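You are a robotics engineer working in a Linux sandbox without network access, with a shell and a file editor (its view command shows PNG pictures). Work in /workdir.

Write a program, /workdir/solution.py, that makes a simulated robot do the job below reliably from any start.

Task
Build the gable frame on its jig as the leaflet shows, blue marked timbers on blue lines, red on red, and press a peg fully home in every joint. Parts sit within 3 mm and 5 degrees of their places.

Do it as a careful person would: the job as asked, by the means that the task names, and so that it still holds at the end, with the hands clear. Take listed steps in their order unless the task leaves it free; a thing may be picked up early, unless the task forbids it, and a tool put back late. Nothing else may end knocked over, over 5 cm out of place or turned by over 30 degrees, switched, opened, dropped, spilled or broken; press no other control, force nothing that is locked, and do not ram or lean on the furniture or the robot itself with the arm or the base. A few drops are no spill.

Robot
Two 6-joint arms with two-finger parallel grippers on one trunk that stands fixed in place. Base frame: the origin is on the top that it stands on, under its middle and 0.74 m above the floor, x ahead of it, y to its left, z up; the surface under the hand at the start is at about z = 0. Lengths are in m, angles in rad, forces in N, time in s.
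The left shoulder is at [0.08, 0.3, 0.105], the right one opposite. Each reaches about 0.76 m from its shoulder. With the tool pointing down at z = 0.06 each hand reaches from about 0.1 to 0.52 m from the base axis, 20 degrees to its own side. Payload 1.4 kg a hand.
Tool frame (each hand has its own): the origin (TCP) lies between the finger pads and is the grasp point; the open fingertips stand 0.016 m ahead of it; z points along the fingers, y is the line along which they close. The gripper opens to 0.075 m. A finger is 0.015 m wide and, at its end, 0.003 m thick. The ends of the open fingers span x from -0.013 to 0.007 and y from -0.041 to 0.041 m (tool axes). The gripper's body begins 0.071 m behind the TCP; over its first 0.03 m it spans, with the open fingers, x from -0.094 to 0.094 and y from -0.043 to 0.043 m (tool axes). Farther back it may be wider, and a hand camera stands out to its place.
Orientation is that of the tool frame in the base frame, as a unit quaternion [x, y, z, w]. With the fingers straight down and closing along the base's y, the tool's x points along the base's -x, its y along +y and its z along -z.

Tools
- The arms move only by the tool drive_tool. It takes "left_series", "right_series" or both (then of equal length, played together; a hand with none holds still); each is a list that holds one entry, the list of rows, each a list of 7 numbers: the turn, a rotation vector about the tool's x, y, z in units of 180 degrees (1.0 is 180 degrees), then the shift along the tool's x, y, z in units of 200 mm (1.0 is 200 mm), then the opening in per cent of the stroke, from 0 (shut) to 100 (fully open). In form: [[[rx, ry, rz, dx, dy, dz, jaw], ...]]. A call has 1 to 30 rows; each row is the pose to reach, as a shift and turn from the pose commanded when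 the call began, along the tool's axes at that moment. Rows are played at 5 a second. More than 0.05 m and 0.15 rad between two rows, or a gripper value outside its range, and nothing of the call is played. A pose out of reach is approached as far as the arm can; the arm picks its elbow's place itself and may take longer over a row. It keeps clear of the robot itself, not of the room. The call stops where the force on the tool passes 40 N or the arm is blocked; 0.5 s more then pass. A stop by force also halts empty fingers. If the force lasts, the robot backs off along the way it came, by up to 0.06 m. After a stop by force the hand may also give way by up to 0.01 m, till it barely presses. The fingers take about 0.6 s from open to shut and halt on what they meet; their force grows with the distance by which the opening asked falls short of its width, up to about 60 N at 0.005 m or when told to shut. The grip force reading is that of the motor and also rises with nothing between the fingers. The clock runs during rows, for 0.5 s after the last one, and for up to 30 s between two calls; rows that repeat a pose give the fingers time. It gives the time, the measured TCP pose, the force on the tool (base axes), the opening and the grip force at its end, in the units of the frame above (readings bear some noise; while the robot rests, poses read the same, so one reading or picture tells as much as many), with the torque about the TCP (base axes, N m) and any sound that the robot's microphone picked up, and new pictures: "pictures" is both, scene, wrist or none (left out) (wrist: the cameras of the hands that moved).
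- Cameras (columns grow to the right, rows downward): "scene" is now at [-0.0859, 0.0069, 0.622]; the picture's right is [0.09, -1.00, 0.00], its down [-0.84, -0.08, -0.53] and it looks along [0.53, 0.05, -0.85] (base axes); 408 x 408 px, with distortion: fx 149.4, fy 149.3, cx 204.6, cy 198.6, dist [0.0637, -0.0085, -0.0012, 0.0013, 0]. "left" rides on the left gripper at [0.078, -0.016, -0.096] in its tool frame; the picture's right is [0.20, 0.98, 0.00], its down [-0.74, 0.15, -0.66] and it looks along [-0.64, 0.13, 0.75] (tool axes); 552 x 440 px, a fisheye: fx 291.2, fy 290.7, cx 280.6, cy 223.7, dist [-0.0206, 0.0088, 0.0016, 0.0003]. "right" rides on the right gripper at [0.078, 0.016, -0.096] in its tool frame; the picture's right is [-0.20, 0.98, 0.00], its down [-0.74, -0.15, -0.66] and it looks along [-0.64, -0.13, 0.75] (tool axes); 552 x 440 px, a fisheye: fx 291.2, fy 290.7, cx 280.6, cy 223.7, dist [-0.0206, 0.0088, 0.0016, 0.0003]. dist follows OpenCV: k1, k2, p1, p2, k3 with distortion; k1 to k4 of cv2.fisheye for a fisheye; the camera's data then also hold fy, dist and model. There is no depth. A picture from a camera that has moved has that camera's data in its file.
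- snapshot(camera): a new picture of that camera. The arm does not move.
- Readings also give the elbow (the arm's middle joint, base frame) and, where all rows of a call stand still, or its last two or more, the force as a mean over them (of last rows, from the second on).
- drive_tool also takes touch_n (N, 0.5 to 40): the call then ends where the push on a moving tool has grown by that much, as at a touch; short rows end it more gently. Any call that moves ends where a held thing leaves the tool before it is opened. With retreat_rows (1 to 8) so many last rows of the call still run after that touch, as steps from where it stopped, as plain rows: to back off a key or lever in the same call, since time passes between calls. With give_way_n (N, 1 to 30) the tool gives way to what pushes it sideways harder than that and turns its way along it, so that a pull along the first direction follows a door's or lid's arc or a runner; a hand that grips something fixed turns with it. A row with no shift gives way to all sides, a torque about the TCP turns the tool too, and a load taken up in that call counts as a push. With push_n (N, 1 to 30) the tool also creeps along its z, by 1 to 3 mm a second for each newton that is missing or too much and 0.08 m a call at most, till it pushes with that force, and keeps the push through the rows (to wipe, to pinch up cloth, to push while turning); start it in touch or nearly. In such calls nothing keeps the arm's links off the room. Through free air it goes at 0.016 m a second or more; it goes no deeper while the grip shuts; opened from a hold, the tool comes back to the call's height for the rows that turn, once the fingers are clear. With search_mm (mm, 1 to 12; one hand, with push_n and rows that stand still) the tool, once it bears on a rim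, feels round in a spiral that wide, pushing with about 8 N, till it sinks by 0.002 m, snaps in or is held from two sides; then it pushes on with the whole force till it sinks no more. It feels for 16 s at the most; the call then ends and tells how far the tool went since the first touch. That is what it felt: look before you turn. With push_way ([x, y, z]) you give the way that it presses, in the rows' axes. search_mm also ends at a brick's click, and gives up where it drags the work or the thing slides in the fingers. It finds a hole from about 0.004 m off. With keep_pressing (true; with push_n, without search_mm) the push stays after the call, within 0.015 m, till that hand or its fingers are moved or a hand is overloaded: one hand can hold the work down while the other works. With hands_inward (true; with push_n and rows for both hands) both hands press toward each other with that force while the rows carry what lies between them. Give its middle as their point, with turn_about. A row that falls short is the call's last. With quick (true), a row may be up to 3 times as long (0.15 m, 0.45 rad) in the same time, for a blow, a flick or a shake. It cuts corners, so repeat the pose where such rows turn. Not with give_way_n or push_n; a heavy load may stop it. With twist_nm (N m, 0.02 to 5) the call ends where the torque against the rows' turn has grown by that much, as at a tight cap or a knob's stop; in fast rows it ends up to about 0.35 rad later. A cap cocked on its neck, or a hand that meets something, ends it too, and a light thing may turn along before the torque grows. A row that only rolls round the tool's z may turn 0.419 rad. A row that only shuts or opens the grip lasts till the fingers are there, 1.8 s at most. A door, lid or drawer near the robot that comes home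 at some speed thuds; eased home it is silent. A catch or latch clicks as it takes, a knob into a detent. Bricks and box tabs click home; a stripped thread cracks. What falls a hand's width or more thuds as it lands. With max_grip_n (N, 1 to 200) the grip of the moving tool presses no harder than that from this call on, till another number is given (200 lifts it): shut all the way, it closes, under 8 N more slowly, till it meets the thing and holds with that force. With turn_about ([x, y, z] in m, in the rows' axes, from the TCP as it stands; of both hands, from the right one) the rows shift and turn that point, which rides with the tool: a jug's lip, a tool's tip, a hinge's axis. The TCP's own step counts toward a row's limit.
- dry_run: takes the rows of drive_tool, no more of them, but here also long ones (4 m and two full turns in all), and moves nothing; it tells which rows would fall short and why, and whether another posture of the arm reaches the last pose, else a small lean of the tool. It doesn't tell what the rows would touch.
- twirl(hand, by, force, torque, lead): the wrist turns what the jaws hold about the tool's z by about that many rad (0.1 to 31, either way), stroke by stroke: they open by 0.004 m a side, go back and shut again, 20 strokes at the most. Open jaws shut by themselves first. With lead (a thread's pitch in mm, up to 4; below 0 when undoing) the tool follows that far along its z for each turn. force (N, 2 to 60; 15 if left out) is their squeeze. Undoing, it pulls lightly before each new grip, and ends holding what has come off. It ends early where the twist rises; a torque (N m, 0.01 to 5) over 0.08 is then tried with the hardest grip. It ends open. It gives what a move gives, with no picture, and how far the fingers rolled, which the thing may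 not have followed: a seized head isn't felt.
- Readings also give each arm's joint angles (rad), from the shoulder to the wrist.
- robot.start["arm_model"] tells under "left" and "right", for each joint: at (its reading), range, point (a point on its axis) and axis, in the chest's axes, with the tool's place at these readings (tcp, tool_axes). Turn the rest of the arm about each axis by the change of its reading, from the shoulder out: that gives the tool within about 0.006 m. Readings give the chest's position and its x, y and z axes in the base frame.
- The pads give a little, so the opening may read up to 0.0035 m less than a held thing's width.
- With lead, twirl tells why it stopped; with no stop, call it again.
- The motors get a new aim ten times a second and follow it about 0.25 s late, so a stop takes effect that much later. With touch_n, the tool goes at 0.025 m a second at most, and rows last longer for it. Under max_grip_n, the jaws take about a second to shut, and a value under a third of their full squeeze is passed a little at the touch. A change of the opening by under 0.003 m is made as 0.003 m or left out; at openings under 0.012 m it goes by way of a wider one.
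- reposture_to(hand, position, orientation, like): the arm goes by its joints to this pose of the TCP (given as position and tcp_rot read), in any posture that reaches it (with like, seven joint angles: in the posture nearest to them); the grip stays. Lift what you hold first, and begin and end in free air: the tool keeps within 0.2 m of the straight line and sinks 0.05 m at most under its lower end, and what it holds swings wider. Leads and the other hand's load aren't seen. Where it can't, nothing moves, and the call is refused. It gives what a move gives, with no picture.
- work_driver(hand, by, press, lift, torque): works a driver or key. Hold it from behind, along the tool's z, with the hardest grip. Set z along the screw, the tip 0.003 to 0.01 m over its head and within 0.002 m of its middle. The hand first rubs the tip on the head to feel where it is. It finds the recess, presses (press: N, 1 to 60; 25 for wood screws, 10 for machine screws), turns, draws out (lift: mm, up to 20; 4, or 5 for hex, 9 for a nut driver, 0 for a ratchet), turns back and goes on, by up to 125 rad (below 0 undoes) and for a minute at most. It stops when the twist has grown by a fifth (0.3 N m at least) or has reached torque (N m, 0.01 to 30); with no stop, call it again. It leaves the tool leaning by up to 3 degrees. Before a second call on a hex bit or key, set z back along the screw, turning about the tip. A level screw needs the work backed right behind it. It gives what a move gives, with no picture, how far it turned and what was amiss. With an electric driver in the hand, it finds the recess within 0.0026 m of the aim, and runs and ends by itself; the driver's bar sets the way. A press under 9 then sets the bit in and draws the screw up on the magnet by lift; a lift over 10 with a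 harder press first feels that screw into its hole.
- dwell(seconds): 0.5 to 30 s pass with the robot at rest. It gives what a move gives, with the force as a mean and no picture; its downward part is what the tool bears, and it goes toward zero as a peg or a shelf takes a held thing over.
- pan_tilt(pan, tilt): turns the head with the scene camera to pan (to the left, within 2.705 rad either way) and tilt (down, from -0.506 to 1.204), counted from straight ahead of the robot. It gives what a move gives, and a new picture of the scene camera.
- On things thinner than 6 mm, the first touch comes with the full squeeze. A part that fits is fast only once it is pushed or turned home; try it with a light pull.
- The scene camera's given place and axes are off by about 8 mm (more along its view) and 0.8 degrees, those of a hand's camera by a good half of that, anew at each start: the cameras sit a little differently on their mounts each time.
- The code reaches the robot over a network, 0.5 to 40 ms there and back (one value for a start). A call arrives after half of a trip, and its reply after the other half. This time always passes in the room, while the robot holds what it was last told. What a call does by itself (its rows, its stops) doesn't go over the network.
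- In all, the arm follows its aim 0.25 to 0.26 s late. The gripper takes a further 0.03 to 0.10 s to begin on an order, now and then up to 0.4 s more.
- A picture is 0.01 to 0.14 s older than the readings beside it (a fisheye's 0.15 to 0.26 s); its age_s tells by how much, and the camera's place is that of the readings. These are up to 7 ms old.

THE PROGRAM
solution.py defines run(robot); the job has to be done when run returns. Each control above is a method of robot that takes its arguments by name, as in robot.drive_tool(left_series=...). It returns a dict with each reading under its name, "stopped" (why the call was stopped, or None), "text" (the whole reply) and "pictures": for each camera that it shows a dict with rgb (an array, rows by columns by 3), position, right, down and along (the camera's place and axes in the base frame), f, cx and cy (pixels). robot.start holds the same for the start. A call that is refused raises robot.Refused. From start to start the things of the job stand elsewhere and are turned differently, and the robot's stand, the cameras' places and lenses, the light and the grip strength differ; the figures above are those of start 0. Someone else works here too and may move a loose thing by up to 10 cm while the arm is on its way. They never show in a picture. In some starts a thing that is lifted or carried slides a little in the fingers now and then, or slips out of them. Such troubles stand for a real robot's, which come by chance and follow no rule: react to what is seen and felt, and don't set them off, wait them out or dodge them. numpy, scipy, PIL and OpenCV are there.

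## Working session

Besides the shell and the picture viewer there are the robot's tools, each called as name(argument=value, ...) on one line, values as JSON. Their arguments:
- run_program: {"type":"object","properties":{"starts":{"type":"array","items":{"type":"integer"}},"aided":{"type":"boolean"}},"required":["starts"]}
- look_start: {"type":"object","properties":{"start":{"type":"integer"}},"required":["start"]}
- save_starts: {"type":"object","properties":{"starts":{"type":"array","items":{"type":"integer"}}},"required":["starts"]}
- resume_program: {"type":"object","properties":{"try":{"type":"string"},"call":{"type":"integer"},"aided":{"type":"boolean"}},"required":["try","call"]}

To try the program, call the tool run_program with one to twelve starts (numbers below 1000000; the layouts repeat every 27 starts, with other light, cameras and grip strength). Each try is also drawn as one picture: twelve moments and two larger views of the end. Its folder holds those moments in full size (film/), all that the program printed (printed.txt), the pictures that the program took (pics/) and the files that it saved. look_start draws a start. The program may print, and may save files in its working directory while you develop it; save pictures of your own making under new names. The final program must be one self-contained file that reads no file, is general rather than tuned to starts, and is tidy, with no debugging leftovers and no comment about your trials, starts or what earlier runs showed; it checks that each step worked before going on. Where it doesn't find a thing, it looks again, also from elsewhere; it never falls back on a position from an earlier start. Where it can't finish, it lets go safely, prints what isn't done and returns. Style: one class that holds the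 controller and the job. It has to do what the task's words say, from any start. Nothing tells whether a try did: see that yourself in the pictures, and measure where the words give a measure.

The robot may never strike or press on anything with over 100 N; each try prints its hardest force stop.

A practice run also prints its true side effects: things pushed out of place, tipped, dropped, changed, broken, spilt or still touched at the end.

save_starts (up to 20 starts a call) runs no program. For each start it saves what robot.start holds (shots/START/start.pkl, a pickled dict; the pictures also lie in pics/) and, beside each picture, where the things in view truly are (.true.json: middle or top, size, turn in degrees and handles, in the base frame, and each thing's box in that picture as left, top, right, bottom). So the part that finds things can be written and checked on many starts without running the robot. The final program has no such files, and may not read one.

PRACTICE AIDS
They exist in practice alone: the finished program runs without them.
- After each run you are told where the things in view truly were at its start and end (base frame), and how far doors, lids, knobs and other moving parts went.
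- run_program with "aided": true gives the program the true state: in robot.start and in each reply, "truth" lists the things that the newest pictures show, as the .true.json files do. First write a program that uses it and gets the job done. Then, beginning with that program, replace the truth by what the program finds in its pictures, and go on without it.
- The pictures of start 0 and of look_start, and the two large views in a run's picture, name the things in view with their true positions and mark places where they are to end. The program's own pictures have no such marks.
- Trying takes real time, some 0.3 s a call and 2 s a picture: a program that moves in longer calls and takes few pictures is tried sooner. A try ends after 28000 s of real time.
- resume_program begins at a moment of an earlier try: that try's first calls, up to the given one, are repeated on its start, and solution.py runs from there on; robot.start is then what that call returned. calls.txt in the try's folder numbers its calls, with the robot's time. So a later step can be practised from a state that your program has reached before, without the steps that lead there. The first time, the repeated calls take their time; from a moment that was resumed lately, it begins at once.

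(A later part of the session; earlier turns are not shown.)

```bash
cd /workdir; cat src/d_control.py src/e_motion.py
```

```text
# -------------------------------------------------------------------------------- controller

DRAG = np.array([4, 12, 11, 7, 7, 6]) * MM  # how far each joint trails its aim (rad)
BACKLASH = 2 * MM  # how far a link trails its motor (rad)
JOINT_NOISE = 1.5 * MM  # what the calibration leaves unexplained in a joint (rad)
# Prior spread of an arm's calibration: joint offsets, sag per N m, camera mount, and the arm's stand.
ARM_PRIOR = np.r_[0.02, 0.02, 0.02, 0.05, 0.03, 0.05, np.full(6, 0.003),
                  np.repeat([0.006, 0.003], 3), 0.008, 0.012, 0.005, 0.005, 0.003, 0.002]
JIG_PRIOR = np.array([0.025, 0.02, 0.05])
# Where the tool stands for the calibration: x, y toward the arm's own side and z over the jig, roll and lean.
CALIBRATION_POSES = [(0.0, 0.04, 0.15, 0.0, 0.0), (0.02, 0.12, 0.08, 0.8, 0.25), (-0.04, 0.08, 0.1, 1.7, 0.0),
                     (-0.06, -0.08, 0.08, 0.7, -0.3), (0.02, -0.1, 0.1, -0.3, 0.0), (0.11, 0.03, 0.07, -0.9, 0.2),
                     (0.02, 0.08, 0.12, -1.7, -0.2), (-0.06, 0.13, 0.07, -0.8, 0.0)]
APPROACH = 0.05  # how high over a thing the straight way down to it begins
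TIMBER_OPENING, SEAT_OPENING = 0.034, 0.027  # of the fingers, to pick a timber and to leave it in its seat
TIPPING = 1.12  # how far a timber is rolled before it is let fall onto its next face
PEG_ROOM = 0.012  # how much wider than a peg the fingers open to pick it
HEAD_TILTS = (0.26, 0.4, 0.55, 0.7)  # of the tool against a peg that it holds by the head
HANDOVER = np.array([0.55, 0.22, 2.02, 0.98, 0.81, 1.51])  # the right arm's joints as it holds out a peg
DRAG_WAY = 0.025  # how far a peg is dragged when no grip suits it
TRAVEL_FLOOR = 0.055  # nothing on the table or the jig reaches this high
AWKWARD = 25  # a grip on a peg that costs more than this is not tried

Plan = namedtuple("Plan", "cost peg arm tool width handy")


class Trouble(Exception):
    """A step did not go as planned."""


class GableBuilder:
    """Holds the controller of both arms and does the job with it."""

    def __init__(self, robot):
        self.robot = robot
        self.reply = robot.start
        self.rng = np.random.default_rng(0)
        self.timbers = {name: timber_model(name) for name in TIMBERS}
        self.block, self.pegs, self.failed_grips = block_model(), [], []
        self.lines = jig_lines(list(self.timbers.values()))
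        self.arms = [self.new_arm(hand, 3 + len(ARM_PRIOR) * i) for i, hand in enumerate(SIDE)]
        self.left, self.right = self.arms
        self.guess = np.r_[spot_jig(robot.start["pictures"]["scene"]), 0 * ARM_PRIOR, 0 * ARM_PRIOR]
        self.prior = np.diag(np.r_[JIG_PRIOR, ARM_PRIOR, ARM_PRIOR]**2)
        self.calibration, self.calibration_cov = self.guess.copy(), self.prior
        self.sightings = []
        self.leaflet, self.leaflet_margin = shift(0.22, -0.01, -BOARD_TOP), 0.025  # its foot in the jig's frame

    def new_arm(self, hand, first):
        tool = self.read_pose(hand)
        q, picture = inverse(hand, tool), self.reply["pictures"][hand]
        return SimpleNamespace(hand=hand, q=q, want=q, aim=q, way=np.zeros(6), synced=False, opening=STROKE,
                               width=STROKE, held=None, grip=None, unknowns=slice(first, first + len(ARM_PRIOR)),
                               lens=picture, mount=inv(tool) @ camera_pose(picture), board_tints=[])

    def read_pose(self, hand):
        pose = shift(*self.reply[hand + "_position"])
        pose[:3, :3] = Rotation.from_quat(self.reply[hand + "_tcp_rot"]).as_matrix()
        return pose

    # ---- the calibrated model

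    @property
    def jig(self):
        return shift(*self.calibration[:2], BOARD_TOP) @ spin(Z, self.calibration[2])

    def bias(self, arm, q):
        """True joint angles less the read ones."""
        offsets, sag, _, _ = np.split(self.calibration[arm.unknowns], 4)
        return offsets + sag * gravity_torque(arm.hand, q)

    def stand(self, arm):
        """How the whole arm stands off its nominal pose."""
        return motion(self.calibration[arm.unknowns][18:], arm_base(arm.hand))

    def joints(self, arm, tool):
        """The joint readings at which the tool truly has this pose."""
        q = inverse(arm.hand, inv(self.stand(arm)) @ tool)
        return q - self.bias(arm, q - self.calibration[arm.unknowns][:6])

    def link_angles(self, arm):
        return arm.q + BACKLASH * np.clip((arm.q - arm.aim) / DRAG, -1, 1)

    def tool(self, arm, q=None):
        """The tool's true pose, now or at these joint readings."""
        q = self.link_angles(arm) if q is None else q
        return self.stand(arm) @ forward(arm.hand, q + self.bias(arm, q))

    def mount(self, arm):
        """The camera's true pose in the tool frame."""
        return motion(self.calibration[arm.unknowns][12:18], place(arm.mount)) @ arm.mount

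    def camera_model(self, arm, q):
        """The camera's pose, its slope against the calibration, and its noise, relative to the jig."""
        tool = self.tool(arm, q)
        camera = tool @ self.mount(arm)
        joints = jacobian(arm.hand, q + self.bias(arm, q), place(camera))
        slope = np.zeros((6, len(self.calibration)))
        stand = np.eye(6)
        stand[3:, :3] = np.cross(np.eye(3), place(camera) - arm_base(arm.hand)).T
        slope[:, arm.unknowns] = np.c_[joints, joints * gravity_torque(arm.hand, q),
                                       np.kron(np.eye(2), tool[:3, :3]), stand]
        slope[3:5, :2] = -np.eye(2)
        slope[:, 2] = -np.r_[0, 0, 1, np.cross([0, 0, 1], place(camera) - place(self.jig))]
        return camera, slope, JOINT_NOISE**2 * joints @ joints.T + spread([5e-4] * 3, [2e-4] * 3)

    def refit(self):
        """Fits the jig's pose and both arms' errors to all sightings of the jig."""
        for _ in range(4):
            information = inv(self.prior)
            pull = information @ (self.guess - self.calibration)
            for arm, q, seen, cov in self.sightings:
                camera, slope, noise = self.camera_model(arm, q)
                miss, weight = twist_between(camera, self.jig @ seen), inv(cov + noise)
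                information += slope.T @ weight @ slope
                pull += slope.T @ weight @ miss
            self.calibration_cov = inv(information)
            self.calibration = self.calibration + self.calibration_cov @ pull

    # ---- seeing

    def make_view(self, arm, picture):
        """A picture with the camera's pose, the doubt in that pose, and the pixels that the gripper leaves free."""
        pose, slope, noise = self.camera_model(arm, self.link_angles(arm))
        view = SimpleNamespace(picture=picture, pose=pose, arm=arm, keys=None,
                               cov=slope @ self.calibration_cov @ slope.T + noise)
        view.free = self.free_pixels(view, self.view_tool(view), arm.width)
        view.oak = oak_map(picture["rgb"], np.percentile(arm.board_tints, 60, 0)) if arm.board_tints else None
        return view

    @staticmethod
    def free_pixels(view, tool, opening):
        rows, columns = np.indices(view.picture["rgb"].shape[:2])
        inside = np.hypot(columns - view.picture["cx"], rows - view.picture["cy"]) < 295
        return hide(view, np.pad(inside[6:-6, 6:-6], 6).astype(np.uint8),
                    [apply(tool, solid) for solid in gripper_solids(opening)])

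    def view_tool(self, view):
        return view.pose @ inv(self.mount(view.arm))

    def sight_jig(self, view):
        """Adds a view of the bare jig to the calibration; tells whether the jig was seen."""
        lines = moved(self.jig, self.lines)
        if len(self.sightings) < 3 or np.trace(view.cov[:3, :3]) > 0.008**2:
            view.pose = inv(search_lines(view, lines, view.cov, self.rng)) @ view.pose
        fit = fit_edges(view, lines, view.free, place(view.pose), spread([0.02] * 3, [0.005] * 3), (6, 4, 2.5, 2.5))
        view.pose = inv(fit.motion) @ view.pose
        if fit.count < 80 or fit.share < 0.6:
            return False
        self.sightings.append((view.arm, self.link_angles(view.arm), inv(self.jig) @ view.pose, fit.cov))
        self.refit()
        bare = apply(self.jig, np.c_[self.rng.uniform(BOARD[0], BOARD[2], (300, 2)), np.zeros(300)])
        bare = bare[visible(view, bare) & (steepness(place(view.pose), bare) > 0.7)]
        view.arm.board_tints += list(tints(sample(blur(np.float32(view.picture["rgb"]), 1), project(view, bare))))
        return True

    # ---- what is in the way

    def hull(self, arm, opening=None):
        """Points on the gripper, its camera and what it holds, in the tool frame."""
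        parts = [solid[::3] for solid in gripper_solids(arm.opening if opening is None else opening)]
        parts += [] if arm.held is None else [solid[::2] for solid in solids(arm.held, arm.grip)]
        return np.vstack(parts + [place(arm.mount) + 0.015 * np.r_[np.eye(3), -np.eye(3)]])

    def room(self, points):
        """Least distance of each set of points from the leaflet and the robot's body."""
        _, across, ahead = np.moveaxis(apply(inv(self.sheet(self.leaflet)), points), -1, 0)
        leaflet = np.maximum.reduce([ahead, np.abs(across) - LEAFLET[2, 1], points[..., 2] - 0.265])
        return np.minimum(leaflet.min(-1) - self.leaflet_margin, body_gap(points))

    def sheet(self, foot):
        """The frame of the leaflet's leaning face."""
        return self.jig @ foot @ spin(Y, -LEAFLET_SLOPE)

    def relief(self, things):
        """Heights in whole millimetres of the jig, its pins and these things."""
        ring = rim(0, 8)[:, :3] * PIN_RADIUS / HOLE_RADIUS
        prisms = [apply(self.jig, np.c_[BOARD, np.zeros(4)])]
        prisms += [apply(self.jig, ring + (*pin, PIN_HEIGHT)) for pin in PINS]
        prisms += [prism for thing in things if thing.pose is not None for prism in solids(thing, thing.pose)]
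        relief = np.zeros((1600, 1000), np.uint8)
        for prism in sorted(prisms, key=lambda points: points[:, 2].max()):
            cv2.fillConvexPoly(relief, cv2.convexHull(cell(prism)), round(prism[:, 2].max() / MM))
        return relief

    def things(self, but=None):
        return [thing for thing in (*self.timbers.values(), self.block, *self.pegs) if thing is not but]

    def reachable(self, arm, tools, hull, margin=0.05):
        """Whether the arm reaches these tool poses with room round the hull."""
        return (slack(self.joints(arm, tools)) > margin) & (self.room(apply(tools, hull)) > 5 * MM)

    # ---- moving

    def take(self, reply):
        self.reply = reply
        for arm in self.arms:
            arm.q, arm.width = inverse(arm.hand, self.read_pose(arm.hand)), reply[arm.hand + "_grip_width"]

    def resync(self, arm):
        """Commands the pose that the arm has, so that its commanded pose is known again."""
        q = np.clip(arm.q, LOWER + 0.01, UPPER - 0.01)
        pose = forward(arm.hand, q)
        with contextlib.suppress(self.robot.Refused):  # after a stop, the commanded pose is near enough to it
            self.take(self.robot.reposture_to(hand=arm.hand, position=place(pose).tolist(),
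                                              orientation=Rotation.from_matrix(pose[:3, :3]).as_quat().tolist()))
        arm.want, arm.aim, arm.way, arm.synced = q, q, np.zeros(6), True

    def drive(self, arm, aims, hold=0, look=False, **options):
        """Plays joint aims as rows of the tool; with look it gives the view at the end."""
        rows = [arm.aim]
        for aim in np.clip(aims, LOWER + 0.003, UPPER - 0.003):
            step = twist_between(*forward(arm.hand, np.array([rows[-1], aim])))
            count = int(max(norm(step[:3]) / 0.14, norm(step[3:]) / 0.045)) + 1
            rows += list(np.linspace(rows[-1], aim, count + 1)[1:])
        rows = np.array(rows[1:] + rows[-1:] * (hold + look))
        for first in range(0, len(rows), 30):
            part = rows[first:first + 30]
            steps = inv(forward(arm.hand, arm.aim)) @ forward(arm.hand, part)
            series = np.c_[Rotation.from_matrix(steps[:, :3, :3]).as_rotvec() / np.pi, place(steps) / 0.2,
                           np.full(len(part), 100 * arm.opening / STROKE)]
            pictures = "wrist" if look and first + 30 >= len(rows) else "none"
            self.take(self.robot.drive_tool(**{arm.hand + "_series": [series.tolist()]}, pictures=pictures, **options))
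            arm.aim = part[-1]
            arm.synced = not self.reply["stopped"] and "out of reach" not in self.reply["text"]
            missing = norm(place(forward(arm.hand, arm.q)) - place(forward(arm.hand, arm.want)))
            if self.reply["stopped"] or not arm.synced and missing > 0.012:
                raise Trouble(f"the {arm.hand} arm stopped short ({self.reply['stopped'] or 'out of reach'})")
        return self.make_view(arm, self.reply["pictures"][arm.hand]) if look else None

    def follow(self, arm, path, push=None, **options):
        """Leads the joints along a path; each aim runs ahead by what friction holds the joint back.

        A push is a point of the tool and the force with which it is to bear down by the end of the path."""
        aims = []
        for row, q in enumerate(path, 1):
            arm.way = np.where(np.abs(q - arm.want) > 2e-4, np.sign(q - arm.want), arm.way)
            arm.want = q
            aims.append(q + DRAG * arm.way)
            if push:
                aims[-1] += strain(arm.hand, q, push[0], [0, 0, -push[1] * min(1.5 * row / len(path), 1)])
        return self.drive(arm, aims, **options)

    def wiggle(self, arm, point, rocking, sideways, down, **options):
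        """Bears down on a point of the tool while a sideways force circles, and rocks with the leading side low.

        Rocking maps a level axis to the turn about it."""
        self.ready(arm)
        rows, tool = np.arange(1, 30), self.tool(arm, arm.q)
        ways = spin(Z, rows * np.pi / 3)[:, :3, 0] * np.sin(rows * np.pi / 29)[:, None]**0.6
        turns = motion(np.c_[np.cross([0, 0, 1], ways) @ rocking, 0 * ways], apply(tool, point[None])[0])
        aims = self.joints(arm, turns @ tool) + strain(arm.hand, arm.q, point, sideways * ways - (0, 0, down))
        arm.want, arm.way = arm.q, np.zeros(6)
        return self.drive(arm, np.where(np.isnan(aims), arm.q, aims), **options)

    def bear(self, arm, point, force):
        """Bears straight down with a point of the tool."""
        self.ready(arm)
        arm.want, arm.way = arm.q, np.zeros(6)
        self.drive(arm, np.linspace(arm.aim, arm.q + strain(arm.hand, arm.q, point, [0, 0, -force]), 5)[1:], hold=2)

    def ready(self, arm):
        if not arm.synced:
            self.resync(arm)

    def move(self, arm, tool, pace=0.02, **options):
        """Takes the tool to a pose in a straight line, by at most pace a row."""
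        self.ready(arm)
        start = self.tool(arm, arm.want)
        twist = twist_between(start, tool)
        shares = eased(max(norm(twist[3:]), norm(twist[:3]) / 3) / pace)
        path = self.joints(arm, motion(shares[:, None] * twist, place(start)) @ start)
        if slack(path).min() < -0.03:
            raise Trouble(f"the {arm.hand} arm does not reach there")
        return self.follow(arm, path, **options)

    def steer(self, arm, view, tool, **options):
        """Takes the tool to a pose from where the view shows it."""
        return self.correct(arm, tool @ inv(self.view_tool(view)) @ self.tool(arm), **options)

    def descend(self, arm, view, tool, pace):
        """Steers the tool down to a pose, and once more if the readings show it at another height."""
        goal = tool @ inv(self.view_tool(view)) @ self.tool(arm)
        self.correct(arm, goal, pace=pace)
        print('    descended', ((place(self.tool(arm)) - place(goal)) * 1e3).round(1))
        if abs(self.tool(arm)[2, 3] - goal[2, 3]) > 3 * MM:
            self.correct(arm, goal, pace=pace)
            print('    again', ((place(self.tool(arm)) - place(goal)) * 1e3).round(1))

    def correct(self, arm, tool, **options):
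        """Takes the tool to a pose from where the readings put it; a joint that goes on its way keeps its lag."""
        self.ready(arm)
        q, goal = self.link_angles(arm), self.joints(arm, tool)
        arm.want = np.where((goal - q) * arm.way < -MM, q, arm.want)
        if slack(goal) < -0.03:
            raise Trouble(f"the {arm.hand} arm does not reach there")
        return self.move(arm, self.tool(arm, goal + arm.want - q), **options)

    def ease(self, arm, **options):
        """Lets the arm rest where it is, without pushing on anything."""
        self.ready(arm)
        start, arm.want, arm.way = arm.aim, arm.q, np.zeros(6)
        return self.drive(arm, np.linspace(start, arm.q, 4)[1:], **options)

    def rise(self, arm, height, **options):
        """Lifts the tool as straight up as the joints' limits allow."""
        self.ready(arm)
        path = [arm.want]
        for step in np.diff(eased(height / 0.015), prepend=0) * height:
            q = path[-1]
            slope = jacobian(arm.hand, q, place(forward(arm.hand, q))) * np.repeat([0.1, 1], 3)[:, None]
            stiffness = 1e-5 + 1e-6 / np.maximum(np.minimum(q - LOWER, UPPER - q) - 0.01, 1e-3)**3
            path.append(q + np.linalg.solve(slope.T @ slope + np.diag(stiffness), slope[5] * step))
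        return self.follow(arm, path[1:], **options)

    def travel(self, arm, tool, look=False):
        """Takes the tool to a pose by the joints, in an arc over everything on the table.

        The view is taken in a call of its own, since the arm may be late at the end of a long way."""
        self.ready(arm)
        hull, goal = self.hull(arm), self.joints(arm, tool)
        if slack(goal) < 0:
            raise Trouble(f"the {arm.hand} arm does not reach there")
        lacking = TRAVEL_FLOOR - apply(self.tool(arm, arm.want), hull)[:, 2].min()
        if lacking > 0.01:
            self.rise(arm, lacking)
        shares, routes = np.linspace(0, 1, 61)[:, None], []
        for back, fold, late in sorted(itertools.product((0, 0.06, 0.15, 0.3, 0.5), (0, 0.15, 0.4), (0, -1, 1)),
                                       key=lambda way: way[0] + way[1] + 0.2 * abs(way[2])):
            line = arm.want + (shares + late * (shares**2 - shares) * [-1, 0, 0, 0, 1, 1]) * (goal - arm.want)
            path = line + np.sin(np.pi * shares)**0.7 * [0, -back - fold, 1.4 * fold, 0.6 * back, 0, 0]
            path = np.clip(path, np.minimum(LOWER + 0.03, line), np.maximum(UPPER - 0.03, line))
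            tools = self.tool(arm, path)
            points = apply(tools, hull)
            gaps = np.c_[points[..., 2].min(1) - TRAVEL_FLOOR, self.room(points) - 0.02]
            routes.append(((np.minimum(gaps[[0, -1]].min(0), 0) - gaps).max(), path, tools))
            if routes[-1][0] < MM:
                break
        shortfall, path, tools = min(routes, key=lambda route: route[0])
        if shortfall > 0.018:
            raise Trouble(f"the {arm.hand} arm finds no free way")
        steps = twist_between(tools[:-1], tools[1:])
        sizes = [norm(steps[:, :3]) / 0.125, norm(steps[:, 3:]) / 0.04, np.abs(np.diff(path, axis=0)).max(1) / 0.15]
        rows = np.r_[0, np.cumsum(np.max(sizes, 0) + 1e-6)]
        marks = eased(rows[-1]) * rows[-1]
        self.follow(arm, np.transpose([np.interp(marks, rows, angles) for angles in path.T]))
        return self.look(arm) if look else None

    def look(self, arm):
        self.ready(arm)
        return self.drive(arm, [arm.aim], look=True)

    def set_opening(self, arm, opening, **options):
        self.ready(arm)
        arm.opening = float(np.clip(opening, 0, STROKE))
        return self.drive(arm, [arm.aim], hold=3, **options)

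    def park(self, arm):
        """Takes an arm out of the other one's way."""
        spot = arm_base(arm.hand) + (0.27, 0.09 * SIDE[arm.hand], 0.02)
        if norm(place(self.tool(arm)) - spot) > 0.03:
            self.travel(arm, upright(arm.hand, spot, 0.15))

    def other(self, arm):
        return self.right if arm is self.left else self.left

    # ---- calibration

    def calibrate(self, arm):
        """Looks at the jig's lines from varied postures until the arm's errors are known."""
        self.park(self.other(arm))
        side, seen = SIDE[arm.hand], 0
        for x, y, z, roll, lean in CALIBRATION_POSES + CALIBRATION_POSES[::-1]:
            spot = apply(self.jig, np.array([[x, side * y - 0.04 * (side < 0), z]]))[0]
            tools = upright(arm.hand, spot, np.arange(0, 1, 0.1), side * roll, side * lean)
            tools = tools[self.reachable(arm, tools, self.hull(arm), 0.1)]
            if len(tools):
                seen += self.sight_jig(self.travel(arm, tools[0], look=True))
            if seen == len(CALIBRATION_POSES):
                return
        if seen < 4:
            raise Trouble(f"the {arm.hand} camera does not find the jig")
```

```bash
cd /workdir; cat src/f_survey.py src/g_grasp.py
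```

```text
    # ---- finding things

    def table_spots(self, arm):
        """A grid over the arm's side of the table."""
        spots = grid(np.arange(0.0, 0.72, 0.02), np.arange(-0.52, 0.68, 0.02), [0.01]).T
        own = (spots[:, 1] - self.jig[1, 3]) * SIDE[arm.hand] > 0
        return spots[own & (self.room(spots[:, None]) > -0.01) & (norm(spots - arm_base(arm.hand)) < 0.68)]

    def survey(self, arm, spots, most=12, passes=1):
        """Yields views that show each spot so many times, from as few places as will do, and new ones each time."""
        self.park(self.other(arm))
        arm.opening = STROKE
        azimuth, radius, roll = grid(np.arange(-2.0, 2.01, 0.25), np.arange(0.18, 0.6, 0.06), (0, -0.8, 0.8, -1.6, 1.6))
        places = arm_base(arm.hand) + np.c_[radius * np.cos(azimuth), radius * np.sin(azimuth), 0 * radius + 0.025]
        places[:, :2] += self.rng.uniform(-0.03, 0.03, 2)
        tools = upright(arm.hand, places[:, None], np.arange(0, 0.8, 0.15), roll[:, None])
        able = self.reachable(arm, tools, self.hull(arm), 0.08)
        able &= ((places[:, 1] * SIDE[arm.hand] > -0.1) & (np.abs(places[:, 1]) < 0.62) & (places[:, 0] > 0.03))[:, None]
        tools = tools[np.arange(len(tools)), able.argmax(1)][able.any(1)]
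        blind = SimpleNamespace(picture=arm.lens, pose=self.mount(arm))
        blind.free = cv2.erode(self.free_pixels(blind, np.eye(4), STROKE), np.ones((15, 15), np.uint8))
        eyes = place(tools @ blind.pose)[:, None]
        covers = visible(blind, apply(inv(tools), spots)) & (steepness(eyes, spots) > 0.72)
        wanted = np.full(len(spots), passes)
        for _ in range(most):
            gain = covers @ np.maximum(wanted, 0)
            if gain.max() <= 0.004 * len(spots):
                return
            best = (gain / (1 + 0.08 * norm(self.joints(arm, tools) - arm.want))).argmax()
            yield self.travel(arm, tools[best], look=True)
            wanted = wanted - covers[best]
            covers &= norm(eyes - eyes[best]) > 0.1 * (passes > 1)

    def ground(self, points):
        """Height of the jig or the table under these points."""
        return BOARD_TOP * (outside(BOARD, (points[..., :2] - self.jig[:2, 3]) @ self.jig[:2, :2]) < 0)

    def locate_leaflet(self, views):
        """Finds where the leaflet stands behind the jig, which lets the hands come closer to it."""
        x, y, turn = grid(np.arange(0.195, 0.25, 0.003), np.arange(-0.06, 0.06, 0.003), np.linspace(-0.03, 0.03, 5))
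        feet, edges = shift(x, y, -BOARD_TOP) @ spin(Z, turn), trace(LEAFLET, 0, WOOD)[::4]
        scores = sum(outline_score(view, edges[edges[:, 0] < 0.2], self.sheet(feet)) for view in views)
        print('leaflet', scores.max(), place(feet[scores.argmax()]))
        if scores.max() > 10:
            self.leaflet, self.leaflet_margin = feet[scores.argmax()], 8 * MM

    def detect(self, thing, views):
        """Updates the pose of a timber or the block from these views; tells whether they show it."""
        for view in views:
            view.keys = view.keys or find_keys(view)
        poses = [] if thing.pose is None else [thing.pose[None]]
        for ground in (0, BOARD_TOP):
            guesses = guess_poses(views, thing, ground)
            poses.append(guesses[self.ground(place(guesses)) == ground])
        poses, fits = np.concatenate(poses), []
        taken = self.relief([other for other in (*self.timbers.values(), self.block) if other is not thing])
        core = apply(poses, around(thing.outline * (0.9, 0.5), -thing.height, 24))
        poses = poses[(height(taken, core) < core[..., 2] + 5 * MM).all(1)]
        scores = np.array([outline_score(view, thing.edges[::3], poses) for view in views])
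        for i in np.argsort(-np.sort(scores, 0)[-2:].sum(0))[:10]:
            for j in np.argsort(-scores[:, i])[:2]:
                if scores[j, i] > 0:
                    fit = fit_thing(views[j], thing, poses[i], spread([0.004, 0.004, 0.03], [4 * MM, 4 * MM, MM]), radii=(5, 3, 2.5))
                    if fit.share > 0.78 and fit.count > 0.25 * len(thing.edges) and well_marked(views[j], thing, fit.pose):
                        fits.append(fit)
        if fits:
            thing.pose = max(fits, key=lambda fit: fit.evidence).pose
        return bool(fits)

    @staticmethod
    def best_views(views, spot, most):
        """The views that show a spot most steeply."""
        patch = spot + 3 * rim(0, 4)[:, :3]
        merits = [visible(view, patch).mean() * steepness(place(view.pose), spot) for view in views]
        return [views[i] for i in np.argsort(merits)[::-1][:most] if merits[i] > 0.5]

    def masked(self, views, prisms):
        """Copies of the views in which these prisms and the leaflet's pictures are hidden."""
        pictures = np.tile(apply(self.sheet(self.leaflet), around(np.maximum(LEAFLET, (0.03, -1)), 0)), (2, 1))
        return [SimpleNamespace(**{**vars(view), "free": hide(view, view.free, [pictures, *prisms])}) for view in views]

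    def detect_pegs(self, views, near=None):
        """The loose pegs that these views show, the clearest first; all of them, or those near a spot."""
        found, relief = [], self.relief([*self.timbers.values(), self.block])
        views = self.masked(views, [solids(peg, peg.pose)[0] for peg in self.placed_pegs()])
        for hole in () if self.block.pose is None else apply(self.block.pose, self.block.holes):
            poses = shift(*(hole + np.outer(np.arange(0, 10, 2), [0, 0, MM])).T) @ DOWN
            scores = [peg_score(view, poses, HEAD_OUTLINE) for view in self.best_views(views, hole, 3)]
            if scores and np.mean(scores, 0).max() > 0.5:
                found.append((1.0, poses[np.mean(scores, 0).argmax()]))
        spots = np.vstack([peg_spots(view) for view in views])
        spots = spots[(self.room(spots[:, None]) > -0.02) & on_table(spots)]
        spots = spots if near is None else spots[norm(spots - near) < 0.08]
        for spot in spots[~np.triu(norm(spots[:, None] - spots) < 8 * MM, 1).any(0)]:
            chosen = self.best_views(views, spot, 4)
            if chosen:
                found.append(search_peg(chosen, spot, relief, self.rng))
        pegs = []
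        for score, pose in sorted(found, key=lambda item: -item[0]):
            if score > 0.55 and not any(overlap(pose, peg.pose) for peg in pegs + self.placed_pegs()):
                pegs.append(new_peg(pose, score))
        return pegs

    def placed_pegs(self):
        """The pegs that stand in joints, home or not."""
        return [peg for peg in self.pegs if peg.joint]

    def seated_pegs(self):
        return [peg for peg in self.pegs if peg.seated]

    def take_stock(self):
        """Looks over both sides of the table for the timbers, the block and the pegs."""
        sides = [list(self.survey(arm, self.table_spots(arm))) for arm in (self.right, self.left)]
        self.locate_leaflet(sides[0] + sides[1])
        for thing in sorted((*self.timbers.values(), self.block), key=lambda thing: -np.ptp(thing.outline[:, 0])):
            if not thing.seated:
                self.detect(thing, sides[0] + sides[1])
        self.pegs = self.placed_pegs()
        self.add_pegs(self.detect_pegs(sides[0]) + self.detect_pegs(sides[1]))

    def add_pegs(self, pegs):
        """Notes the clearest of these pegs that are new, as long as any are missing."""
        for new in sorted(pegs, key=lambda peg: -peg.score):
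            if len(self.pegs) < len(JOINTS) and not any(overlap(new.pose, peg.pose) for peg in self.pegs):
                self.pegs.append(new)

    def find(self, timber):
        """Looks for a timber where it was last seen, and then everywhere; tells whether it is the right way up."""
        last = place(self.jig) if timber.last_seen is None else timber.last_seen
        arms = sorted(self.arms, key=lambda arm: norm(arm_base(arm.hand) - last))
        nearby = last * (1, 1, 0) + grid(np.arange(-0.16, 0.17, 0.02), np.arange(-0.16, 0.17, 0.02), [0.01]).T
        for arm, spots, most in [(arms[0], nearby, 4)] + [(arm, self.table_spots(arm), 12) for arm in arms]:
            views = []
            for view in self.survey(arm, spots, most):
                views.append(view)
                if self.detect(timber, views):
                    return True
            score, *spot = max((bar_spot(view, timber.length) for view in self.unexplained(views)), default=[0])
            print('  bar', self.robot.n, score, spot)
            if score > 0.3:
                upright_timber = self.size_up(timber, spot)
                if timber.pose is not None:
                    return upright_timber
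        raise Trouble(f"the {timber.name} is not to be seen")

    def unexplained(self, views):
        """Copies of the views in which all known wood is hidden, and the strip of table behind the jig."""
        strip_of_table = apply(self.jig, around(BOARD * (0.07, 1) + (0.2, 0), -BOARD_TOP))
        known = [solids(thing, thing.pose)[0] for thing in (*self.timbers.values(), self.block) if thing.pose is not None]
        return self.masked(views, [np.tile(strip_of_table, (2, 1)), *known])

    def size_up(self, timber, spot):
        """Looks from several sides at a timber that leans or has rolled over; tells whether its top face is up."""
        points = apply(shift(*spot[:2], 0.03) @ spin(Z, spot[2]), around(1.2 * timber.outline, 0))
        arm = min(self.arms, key=lambda arm: norm(arm_base(arm.hand)[:2] - spot[:2]))
        views = list(self.survey(arm, points, 3, passes=3))
        if not views or self.detect(timber, views):
            return True
        score, middle = search_bar(self.unexplained(views), timber.length, spot, self.rng)
        print('  sized', self.robot.n, score, place(middle), middle[:3, 0])
        if score < 0.15:
            return False
        timber.pose = middle @ shift(z=HEIGHT / 2)
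        turn, roll, along = grid((0, np.pi), np.linspace(-0.6, 0.6, 5), (0, -8 * MM, 8 * MM))
        poses, fits = middle @ shift(along) @ spin(Z, turn) @ spin(X, roll) @ shift(z=HEIGHT / 2), []
        for view, pose in itertools.product(views, poses):
            fit = fit_thing(view, timber, pose, spread([0.1, 0.03, 0.03], [5 * MM, 3 * MM, 4 * MM], pose))
            if fit.share > 0.75 and fit.count > 0.25 * len(timber.edges) and well_marked(view, timber, fit.pose):
                fits.append(fit)
        if fits:
            timber.pose = max(fits, key=lambda fit: fit.evidence).pose
        print('  fits', sorted((fit.count, round(fit.share, 2)) for fit in fits)[-4:], place(timber.pose @ shift(z=-0.01)), timber.pose[2, :2])
        return bool(fits)

    def lose(self, thing, near):
        """Notes that a thing is no longer where it was thought to be."""
        thing.pose, thing.last_seen = None, near
        self.pegs = [peg for peg in self.pegs if peg is not thing]

    @staticmethod
    def shows(view, thing, pose):
        """Whether a good part of a flat thing at this pose would be in plain view."""
        points = apply(pose, thing.edges[:, :3])
        return (visible(view, points) & (steepness(place(view.pose), points) > 0.6)).mean() > 0.4

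    def review(self, view):
        """Brings the loose things near the fingers up to date, since someone may have moved them."""
        spot = place(self.view_tool(view)) * (1, 1, 0)
        loose = [thing for thing in (*self.timbers.values(), self.block) if not thing.seated]
        for thing in loose:
            if thing.pose is not None and self.shows(view, thing, thing.pose):
                fit = fit_thing(view, thing, thing.pose, spread([0.004, 0.004, 0.03], [3 * MM, 3 * MM, MM]))
                if fit.share < 0.5:
                    self.lose(thing, place(thing.pose))
        for thing in loose:
            if thing.pose is None and thing.last_seen is not None and norm(thing.last_seen - spot) < 0.25:
                self.detect(thing, [view])

    # ---- seeing the frame

    def frame_edges(self, view):
        """The edges that each seated timber shows beside the others."""
        seated = [timber for timber in self.timbers.values() if timber.seated]
        parts = {}
        for timber in seated:
            edges = exposed(view, timber, timber.pose)
            tops = apply(timber.pose, timber.holes[timber.holes[:, 2] == 0])
            beside = [outside(other.outline, apply(inv(other.pose), edges[:, :3])) > 2 * MM
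                      for other in seated if other is not timber]
            parts[timber.name] = edges[np.all(beside, 0) | (norm(edges[:, None, :3] - tops) < 5 * MM).any(1)]
        return parts

    def localise(self, view):
        """Corrects a view's pose by the jig's lines and the seated timbers, then their poses by the view."""
        covers = [solid for peg in self.pegs for solid in solids(peg, peg.pose)[:2 - peg.seated]]
        if view.arm.held is not None:
            covers += solids(view.arm.held, self.view_tool(view) @ view.arm.grip)
        free, lines, parts = hide(view, view.free, covers, 5), moved(self.jig, self.lines), self.frame_edges(view)
        bare = hide(view, free, [solids(t, t.pose)[0] for t in self.timbers.values() if t.pose is not None], 2)
        edges = np.vstack([lines[sample(bare, project(view, lines[:, :3])) > 0], *parts.values()])
        fit = fit_edges(view, edges, free, place(view.pose), 2 * view.cov + spread([0.002] * 3, [0.5 * MM] * 3))
        if fit.count < 25 or fit.share < 0.5:
            raise Trouble("the jig is not where it was")
        view.pose = inv(fit.motion) @ view.pose
        for name, edges in parts.items():
            timber = self.timbers[name]
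            edges = edges[steepness(place(view.pose), edges[:, :3]) > 0.6]
            fit = fit_edges(view, edges, free, place(timber.pose), spread([1e-4, 1e-4, 0.006], [0.7 * MM, 0.7 * MM, 1e-5]), (6, 3, 2.5))
            if fit.count > 15:
                timber.pose = fit.motion @ timber.pose
        return view

    # ---- choosing grips

    def widened(self, but):
        """The relief of all other things, widened by one millimetre after another."""
        reliefs = [self.relief(self.things(but))]
        for step in range(7):
            reliefs.append(cv2.dilate(reliefs[-1], cv2.getStructuringElement(1 - step % 2, (3, 3))))
        return reliefs

    def costs(self, arm, tools, openings, reliefs):
        """How awkward each tool pose is, for the joints and for the room round the fingers; endless if it cannot be."""
        free = np.minimum(slack(self.joints(arm, tools)), slack(self.joints(arm, shift(z=APPROACH) @ tools)))
        able, costs = free > 0.03, np.full(free.shape, np.inf)
        points = apply(tools[able], np.vstack([finger_points(openings), place(arm.mount) + (0.02, 0, 0.01)]))
        column, row = np.moveaxis(cell(points), -1, 0)
        margin = sum((relief[row, column] * MM < points[..., 2] + MM).all(-1) for relief in reliefs) - 1.0
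        margin = np.minimum(margin, (self.room(points) + 8 * MM) / MM)
        costs[able] = np.where(margin > 0, 16 / np.maximum(margin, 1)**2 + 0.15 / free[able], np.inf)
        costs[able] += (np.maximum(0.045 - body_gap(points), 0) / 0.01)**2
        for failed in self.failed_grips:
            costs += 6 * (norm(tools[..., :3, 3] - place(failed)) < 0.02) * (norm(tools[..., :3, :3] - failed[:3, :3]).max(-1) < 0.35)
        return costs

    def free_spots(self, thing, reliefs, lying=np.eye(4)):
        """Poses within reach of both arms at which the thing would lie on level ground, clear of all else."""
        x, y, turn = grid(np.arange(-0.24, 0.16, 0.03), np.arange(-0.43, 0.35, 0.035), np.arange(0, 2 * np.pi, np.pi / 8))
        poses, body = self.jig @ shift(x, y) @ spin(Z, turn), np.vstack(solids(thing, lying))
        poses = level(poses, self.ground(place(poses)) - body[:, 2].min())
        points = apply(poses, body)
        clear = height(reliefs[-1], points).max(-1) < points[..., 2].min(-1) + MM
        borne = height(reliefs[0], points).min(-1) > points[..., 2].min(-1) - MM
        if thing.name == "peg":
            clear &= np.min([self.seat_gap(timber, points) for timber in self.timbers.values()], 0) > 0.02
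        return poses[clear & borne & (self.room(points) > 0.015)] @ lying

    def seat_gap(self, timber, points):
        """How far each set of points stays from a timber's seat."""
        return outside(timber.outline, apply(inv(self.jig @ timber.seat), points)).min(-1)

    # ---- gripping and letting go

    def reach_for(self, arm, tool, up=(0, 0, 1)):
        """Takes the open hand to a view from over a grip, which counts as failed until something is taken up with it."""
        self.park(self.other(arm))
        self.failed_grips.append(tool)
        arm.opening = 0.06
        return self.travel(arm, shift(*np.multiply(up, APPROACH)) @ tool, look=True)

    def shut(self, arm, width):
        """Closes the fingers; tells whether they hold something of this width."""
        with contextlib.suppress(Trouble):
            self.set_opening(arm, 0)
        return max(width - 5 * MM, 4 * MM) < arm.width < max(width, 2 * HEAD_RADIUS) + 3 * MM

    def grasp(self, arm, thing, grip, width):
        """Closes the fingers on a thing that is to sit in them as the grip says."""
        self.lose(thing, place(self.tool(arm)))
        if not self.shut(arm, width):
            self.let_go(arm, max(width, arm.width) + 12 * MM)
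            raise Trouble(f"the fingers missed the {thing.name}")
        arm.held, arm.grip = thing, grip
        self.failed_grips.pop()

    def lift(self, arm, **options):
        return self.move(arm, shift(z=APPROACH) @ self.tool(arm, arm.want), pace=0.01, **options)

    def let_go(self, arm, opening, **options):
        """Opens the fingers and lifts them straight off."""
        self.ease(arm)
        self.set_opening(arm, opening)
        arm.held = None
        return self.lift(arm, **options)

    @staticmethod
    def check_hold(arm):
        if arm.width < 3 * MM:
            raise Trouble(f"the {arm.held.name} slipped out")

    def measure_grip(self, view, doubt):
        """Measures how the held timber sits in the fingers; doubt is how far it may have slid (m)."""
        arm, tool, fits = view.arm, self.view_tool(view), []
        self.check_hold(arm)
        cov = spread([0.006, 12 * doubt, 0.006], [doubt, 0.7 * MM, doubt], tool)
        starts = shift(*np.insert(grid((0, -7, 7, -14, 14), (0, 5, -5)) * MM, 1, 0, 0)) @ spin(Y, [[0], [-0.12], [0.12]])
        for start in starts.reshape(-1, 4, 4):
            fits.append(fit_thing(view, arm.held, tool @ start @ arm.grip, cov, place(tool)))
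            if fits[0].share > 0.76:
                break
        fit = max(fits, key=lambda fit: fit.evidence)
        if fit.share < 0.5:
            raise Trouble(f"the {arm.held.name} is not to be seen in the fingers")
        arm.grip = inv(tool) @ fit.pose
        return view

    def lay_down(self, arm, pose):
        """Lays the held thing down at a pose."""
        thing = arm.held
        thing.joint = None
        self.park(self.other(arm))
        view = self.travel(arm, shift(z=APPROACH) @ pose @ inv(arm.grip), look=True)
        self.check_hold(arm)
        if thing.name != "peg":
            with contextlib.suppress(Trouble):
                self.measure_grip(view, 2 * MM)
        self.steer(arm, view, shift(z=-MM) @ pose @ inv(arm.grip), pace=0.008)
        self.let_go(arm, arm.width + 12 * MM)
        thing.pose = pose
        if thing.name == "peg":
            self.pegs.append(thing)

    def set_aside(self, arm):
        """Lays the held thing down at the nearest free spot that its grip allows."""
        thing, reliefs = arm.held, self.widened(arm.held)
        leans = spin(Y, np.pi / 2 + np.array([0, 0.5, 1.0])) if thing.name == "peg" else [np.eye(4)]
        for drop, lying in itertools.product((0, 5 * MM, 12 * MM), leans):
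            poses = self.free_spots(thing, reliefs, lying)
            costs = self.costs(arm, shift(z=drop) @ poses @ inv(arm.grip), [arm.width + 12 * MM], reliefs)
            if costs.min(initial=np.inf) < np.inf:
                return self.lay_down(arm, poses[(costs + 10 * norm(place(poses) - place(self.tool(arm)))).argmin()])
        self.move(arm, shift(z=TRAVEL_FLOOR - apply(self.tool(arm), self.hull(arm))[:, 2].min() - 0.018) @ self.tool(arm))
        self.lose(thing, place(self.tool(arm)))
        self.let_go(arm, arm.width + 12 * MM)

    def recover(self):
        """Brings both hands back to being empty and clear of the table."""
        for arm in self.arms:
            self.set_opening(arm, arm.opening)
            if arm.held is not None and arm.width < 3 * MM:
                self.lose(arm.held, place(self.tool(arm)))
                arm.held = None
            if arm.held is not None and arm.held.name == "peg" and arm.held.joint:
                if (self.tool(arm) @ arm.grip)[2, 3] < self.home(arm.held.joint)[2, 3] + SHANK - 4 * MM:
                    self.leave_peg(arm)  # pulling at it would lift its timber
            lacking = TRAVEL_FLOOR - apply(self.tool(arm), self.hull(arm))[:, 2].min()
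            if lacking > 0:
                self.rise(arm, lacking)
        for arm in self.arms:
            if arm.held is not None:
                self.set_aside(arm)

    def persist(self, step, *arguments, tries=8):
        """Does a step of the job, and again after clearing up what went wrong."""
        for attempt in range(tries):
            try:
                if attempt:
                    self.recover()
                return step(*arguments)
            except (Trouble, self.robot.Refused) as trouble:
                print('TROUBLE', trouble, self.robot.n); dump(self, f'trouble{self.robot.n}.pkl')
                reason = trouble
        raise Trouble(reason)
```

```bash
cd /workdir; cat src/h_timbers.py src/j_job.py
```

```text
    # ---- timbers

    @staticmethod
    def timber_grips(timber, deepest=15):
        """Tool poses in a timber's frame, by direction and tilt and then by place along it, and what speaks against each."""
        reach = min(timber.length / 2 - 0.015, 0.066)
        turn, tilt, along = grid((0, np.pi), np.linspace(-0.6, 0.6, 9), np.linspace(-reach, reach, 19))
        deepest = 9 if "brace" in timber.name else deepest  # a brace leaves little room for the inner finger
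        tools = (shift(along, 0, -np.minimum(15 - 7 * np.abs(np.sin(tilt)), deepest) * MM) @ spin(Z, turn) @ DOWN @ spin(Y, -tilt)
                 @ shift(MM, 0, -FINGERTIP))
        ahead = apply(inv(tools), timber.holes)[..., 0]
        notched = np.maximum(0.028 - np.abs(timber.holes[:, 0] - along[:, None]).min(1), 0)
        costs = (along / 0.045)**2 + (tilt / 0.5)**2 + 2 * (tilt > 0.5) + (notched / 0.01)**2 + 0.5 * (np.abs(ahead - 0.045).min(1) > 0.03)
        return tools.reshape(18, -1, 4, 4), costs.reshape(18, -1)

    def hole(self, name, mate):
        """The middle of the hole at which a timber meets another."""
        timber = self.timbers[name]
        return apply(timber.pose, timber.holes)[timber.mates.index(mate)]

    def seat_pose(self, timber):
        """Where a timber belongs: in line with the tie beam, and with its holes over those of the seated timbers."""
        tie = self.timbers["tie beam"]
        pose = tie.pose @ inv(tie.seat) @ timber.seat if tie.seated else self.jig @ timber.seat
        mates = [name for name in timber.mates if self.timbers[name].seated]
        if mates:
            own = timber.holes[[timber.mates.index(name) for name in mates]]
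            goals = np.array([self.hole(name, timber.name) for name in mates])
            if len(mates) > 1:
                span = (goals[1] - goals[0]) * np.sign(own[1, 0] - own[0, 0])
                pose = spin(Z, np.arctan2(span[1], span[0]))
            pose = shift(*(goals - apply(pose, own)).mean(0)) @ pose
        return level(pose, BOARD_TOP + HEIGHT)

    def plan_timber(self, timber):
        """The arm and the tool pose to pick a timber with, and where to lay it down if that grip does not suit its seat."""
        reliefs, (tools, costs) = self.widened(timber), self.timber_grips(timber)
        openings, leans = (2 * HALF, TIMBER_OPENING), np.array([0, -0.12, 0.12, -0.25, 0.25])
        leaned = (shift(z=np.abs(leans) * 0.012 - HEIGHT / 2) @ spin(X, leans) @ shift(z=HEIGHT / 2))[:, None, None] @ tools
        picks, seats, plans = {}, {}, []
        for arm in self.arms:
            picks[arm.hand] = (self.costs(arm, timber.pose @ leaned, openings, reliefs) + costs
                               + 50 * leans[:, None, None]**2)
            seats[arm.hand] = self.costs(arm, self.seat_pose(timber) @ tools, [2 * HALF], reliefs)
            total = picks[arm.hand] + seats[arm.hand]
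            plans.append((total.min(), arm, leaned.reshape(-1, 4, 4)[total.argmin()], None))
        if min(plan[0] for plan in plans) > 8:
            stops, rows = self.free_spots(timber, reliefs), np.arange(len(tools))
            onward = np.full(len(stops), np.inf)
            for arm in self.arms:
                best = (seats[arm.hand] + costs).argmin(1)
                total = self.costs(arm, stops[:, None] @ tools[rows, best], openings, reliefs)
                onward = np.minimum(onward, (total + (seats[arm.hand] + costs)[rows, best]).min(1))
            order = np.argsort(onward)[:150]
            for arm in self.arms:
                lean, best = np.divmod(picks[arm.hand].swapaxes(0, 1).reshape(len(rows), -1).argmin(1), tools.shape[1])
                total = self.costs(arm, stops[order, None] @ tools[rows, best], openings, reliefs)
                total += onward[order, None] + picks[arm.hand][lean, rows, best] + 3
                stop, row = np.unravel_index(total.argmin(), total.shape)
                plans.append((total.min(), arm, leaned[lean[row], row, best[row]], stops[order[stop]]))
        cost, *plan = min(plans, key=lambda plan: plan[0])
        if np.isinf(cost):
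            raise Trouble(f"no grip suits the {timber.name}")
        return plan

    def pick_timber(self, arm, timber, tool):
        """Takes up a timber with the tool at this pose in the timber's frame."""
        planned, up = timber.pose, unit(np.cross(tool[:3, 1], np.cross([0, 0, 1], tool[:3, 1])))
        view = self.reach_for(arm, planned @ tool, planned[:3, :3] @ up)
        self.review(view)
        arm.opening = TIMBER_OPENING
        for lift in (0.022, 0):
            if timber.pose is not None:
                fit = fit_thing(view, timber, timber.pose, spread([0.004, 0.004, 0.02], [2 * MM, 2 * MM, MM]))
                timber.pose = fit.pose
                if fit.share < 0.55:
                    self.lose(timber, place(planned))
            if timber.pose is None or norm(apply(timber.pose, timber.holes) - apply(planned, timber.holes)).max() > 6 * MM:
                raise Trouble(f"the {timber.name} has moved")
            if lift:
                view = self.steer(arm, view, timber.pose @ shift(*up * lift) @ tool, pace=0.008, look=True)
        self.descend(arm, view, timber.pose @ tool, 0.008)
        grip = inv(tool) @ motion([np.arctan(tool[2, 1] / tool[1, 1]), 0, 0, 0, 0, 0], [0, 0, -HEIGHT / 2])
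        self.grasp(arm, timber, shift(y=-(grip @ [0, 0, -HEIGHT / 2, 1])[1]) @ grip, 2 * HALF)
        self.lift(arm)

    def turn_over(self, timber):
        """Takes up a timber whose top face is not up, and lays it down flat or, if it lay flat, tipped onto its next face."""
        reliefs, (tools, costs), plans = self.widened(timber), self.timber_grips(timber, 9), []
        pose = timber.pose @ spin(Z, np.pi * (timber.pose[:3, 0] @ timber.rolled_about < 0))
        ground = height(reliefs[0], apply(pose, around(timber.outline * (0.9, 0.5), 0, 24)))
        flat = np.ptp(ground) < MM
        if flat:
            pose = level(pose, ground.max() + HEIGHT + MM)
        stops, rows = self.free_spots(timber, reliefs, spin(X, TIPPING * flat)), np.arange(len(tools))
        for arm in self.arms:
            picks = self.costs(arm, pose @ tools, (2 * HALF, TIMBER_OPENING + 6 * MM), reliefs) + costs + costs[:, ::-1]
            grips = tools[rows, picks.argmin(1)]
            total = self.costs(arm, shift(z=3 * MM) @ stops[:, None] @ grips, [SEAT_OPENING], reliefs) + picks.min(1)
            for stop, row in np.argwhere(total == total.min(initial=1000))[:1]:
                plans.append((total[stop, row], arm, grips[row], stops[stop]))
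        if not plans:
            self.lose(timber, place(pose))
            raise Trouble(f"no grip suits the {timber.name}")
        _, arm, tool, stop = min(plans, key=lambda plan: plan[0])
        print('turn over', self.robot.n, _, arm.hand, flat, place(tool), place(stop))
        view = self.reach_for(arm, pose @ tool)
        arm.opening = TIMBER_OPENING + 6 * MM
        self.descend(arm, view, pose @ tool, 0.008)
        self.grasp(arm, timber, inv(tool), 2 * HALF - MM)
        self.lift(arm)
        view = self.travel(arm, shift(z=APPROACH) @ stop @ tool, look=True)
        self.check_hold(arm)
        self.steer(arm, view, shift(z=-4 * MM) @ stop @ tool, pace=0.008)
        self.set_opening(arm, SEAT_OPENING)
        arm.held, timber.last_seen, timber.rolled_about = None, place(stop), stop[:3, 0]
        self.move(arm, self.tool(arm, arm.want) @ shift(z=-0.03), pace=0.005)

    def seat_error(self, view, doubt=MM):
        """Adds to the view how far the held timber's holes are from their seat, sideways and in height."""
        timber = view.arm.held
        self.localise(self.measure_grip(view, doubt))
        miss = apply(self.view_tool(view) @ view.arm.grip, timber.holes) - apply(self.seat_pose(timber), timber.holes)
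        view.off, view.high = norm(miss[:, :2]).max(), miss[:, 2].max()
        print('    ', self.robot.n, ((miss @ self.seat_pose(timber)[:3, :3])[[0, -1]] * 1e3).round(1).tolist())
        return view

    def hover(self, view, lift, tolerance, tries=1, **options):
        """Steers the held timber to a height over its seat, and again while it is too far off."""
        arm = view.arm
        for _ in range(tries):
            goal = shift(z=lift) @ self.seat_pose(arm.held) @ inv(arm.grip)
            view = self.seat_error(self.steer(arm, view, goal, pace=0.005, look=True, **options))
            if view.off < tolerance:
                break
        return view

    def seat_timber(self, arm):
        """Steers the held timber over its seat, works it into the notches and trues it up."""
        timber = arm.held
        view = self.travel(arm, shift(z=APPROACH) @ self.seat_pose(timber) @ inv(arm.grip), look=True)
        self.seat_error(view, 3 * MM)
        if np.isinf(self.costs(arm, self.seat_pose(timber) @ inv(arm.grip)[None], [2 * HALF], self.widened(timber))[0]):
            raise Trouble(f"the {timber.name} has slid in the fingers")
        joints = timber.holes[[self.timbers[name].seated for name in timber.mates]]
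        joints = joints if len(joints) else timber.holes
        axes = self.seat_pose(timber)[:3, :3]
        rocking = axes @ np.diag([0.06, min(0.04, 4 * MM / (np.ptp(timber.holes[:, 0]) + MM)), 0]) @ axes.T
        for attempt in range(10):
            point = apply(arm.grip, joints).mean(0)
            if view.high > 0.013:
                view = self.hover(view, 0.025, 2 * MM, 3)
            if view.high > 0.006:
                view = self.hover(self.hover(view, 0.014, 1.4 * MM, 3), 0, 0, push=(point, 1))
            if MM < view.high < 0.006:
                view = self.hover(view, 0, 0, push=(point, 3 + attempt))
            if 2 * MM < view.high < 0.013:
                print('    wiggle')
                view = self.seat_error(self.wiggle(arm, point, rocking, 2.5 + 0.5 * min(attempt, 4), 4, look=True))
            if view.high < 2 * MM:
                break
        else:
            raise Trouble(f"the {timber.name} does not go into its seat")
        if view.off > 0.7 * MM:
            self.ease(arm)
            view = self.hover(view, 1.5 * MM, 0.7 * MM, 6)
        if view.high > 3 * MM:
            view = self.hover(view, 0, 0)
        pose = self.view_tool(view) @ arm.grip
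        view = self.let_go(arm, SEAT_OPENING, look=True)
        timber.pose, timber.seated = level(pose, BOARD_TOP + HEIGHT), True
        self.localise(view)
        print('  seated', {k: round(float(norm(v[:2])) * 1e3, 1) for k, v in self.offsets().items()})

    def offsets(self):
        """For each joint of two seated timbers, the step from the lower hole to the upper one."""
        return {i: self.hole(upper, lower) - self.hole(lower, upper) for i, (lower, upper, _) in enumerate(JOINTS)
                if self.timbers[lower].seated and self.timbers[upper].seated}

    def fit_timber(self, timber):
        """Brings one timber from wherever it lies into its seat."""
        for _ in range(10):
            if timber.seated:
                return
            strays = [peg for peg in self.pegs if self.seat_gap(timber, spine(peg.pose)) < HEAD_RADIUS + MM]
            if strays:
                self.clear_away(strays[0])
                continue
            if timber.pose is None and not self.find(timber):
                self.turn_over(timber)
                continue
            arm, tool, stop = self.plan_timber(timber)
            print(timber.name, arm.hand, stop is not None, place(tool) * 1e3, tool[:3, 2], self.robot.n)
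            self.pick_timber(arm, timber, tool)
            if stop is None:
                self.seat_timber(arm)
            else:
                self.lay_down(arm, stop)
        raise Trouble(f"the {timber.name} does not get to its seat")

    # ---- the whole job

    def build(self):
        """Does the job in the leaflet's order, ends with the hands clear, and tells what is not done."""
        try:
            for arm in self.arms:
                self.persist(self.calibrate, arm, tries=3)
            self.persist(self.take_stock, tries=3)
            dump(self, 'survey.pkl')
            for timber in self.timbers.values():
                self.persist(self.fit_timber, timber)
                dump(self, f't{sum(t.seated for t in self.timbers.values()) - 1}.pkl')
            while len(self.seated_pegs()) < len(JOINTS):
                self.persist(self.place_peg)
                dump(self, f'p{len(self.seated_pegs()) - 1}.pkl')
        except Trouble as trouble:
            print(f"Stopped: {trouble}.")
        finally:
            self.stand_clear()
            self.report()

    def stand_clear(self):
        """Lays down whatever the hands still hold and takes them away from the frame."""
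        with contextlib.suppress(Trouble):
            self.persist(self.recover, tries=3)
        for arm in self.arms:
            with contextlib.suppress(Trouble):
                self.persist(self.park, arm, tries=2)

    def report(self):
        pegged = [peg.joint for peg in self.seated_pegs()]
        undone = [f"the {name} is not in its seat" for name, timber in self.timbers.items() if not timber.seated]
        undone += [f"no peg is home in the joint of {lower} and {upper}" for lower, upper, at in JOINTS
                   if (lower, upper, at) not in pegged]
        print("Not done: " + "; ".join(undone) + "." if undone else "The frame is built and every peg is home.")


def run(robot):
    GableBuilder(robot).build()
```

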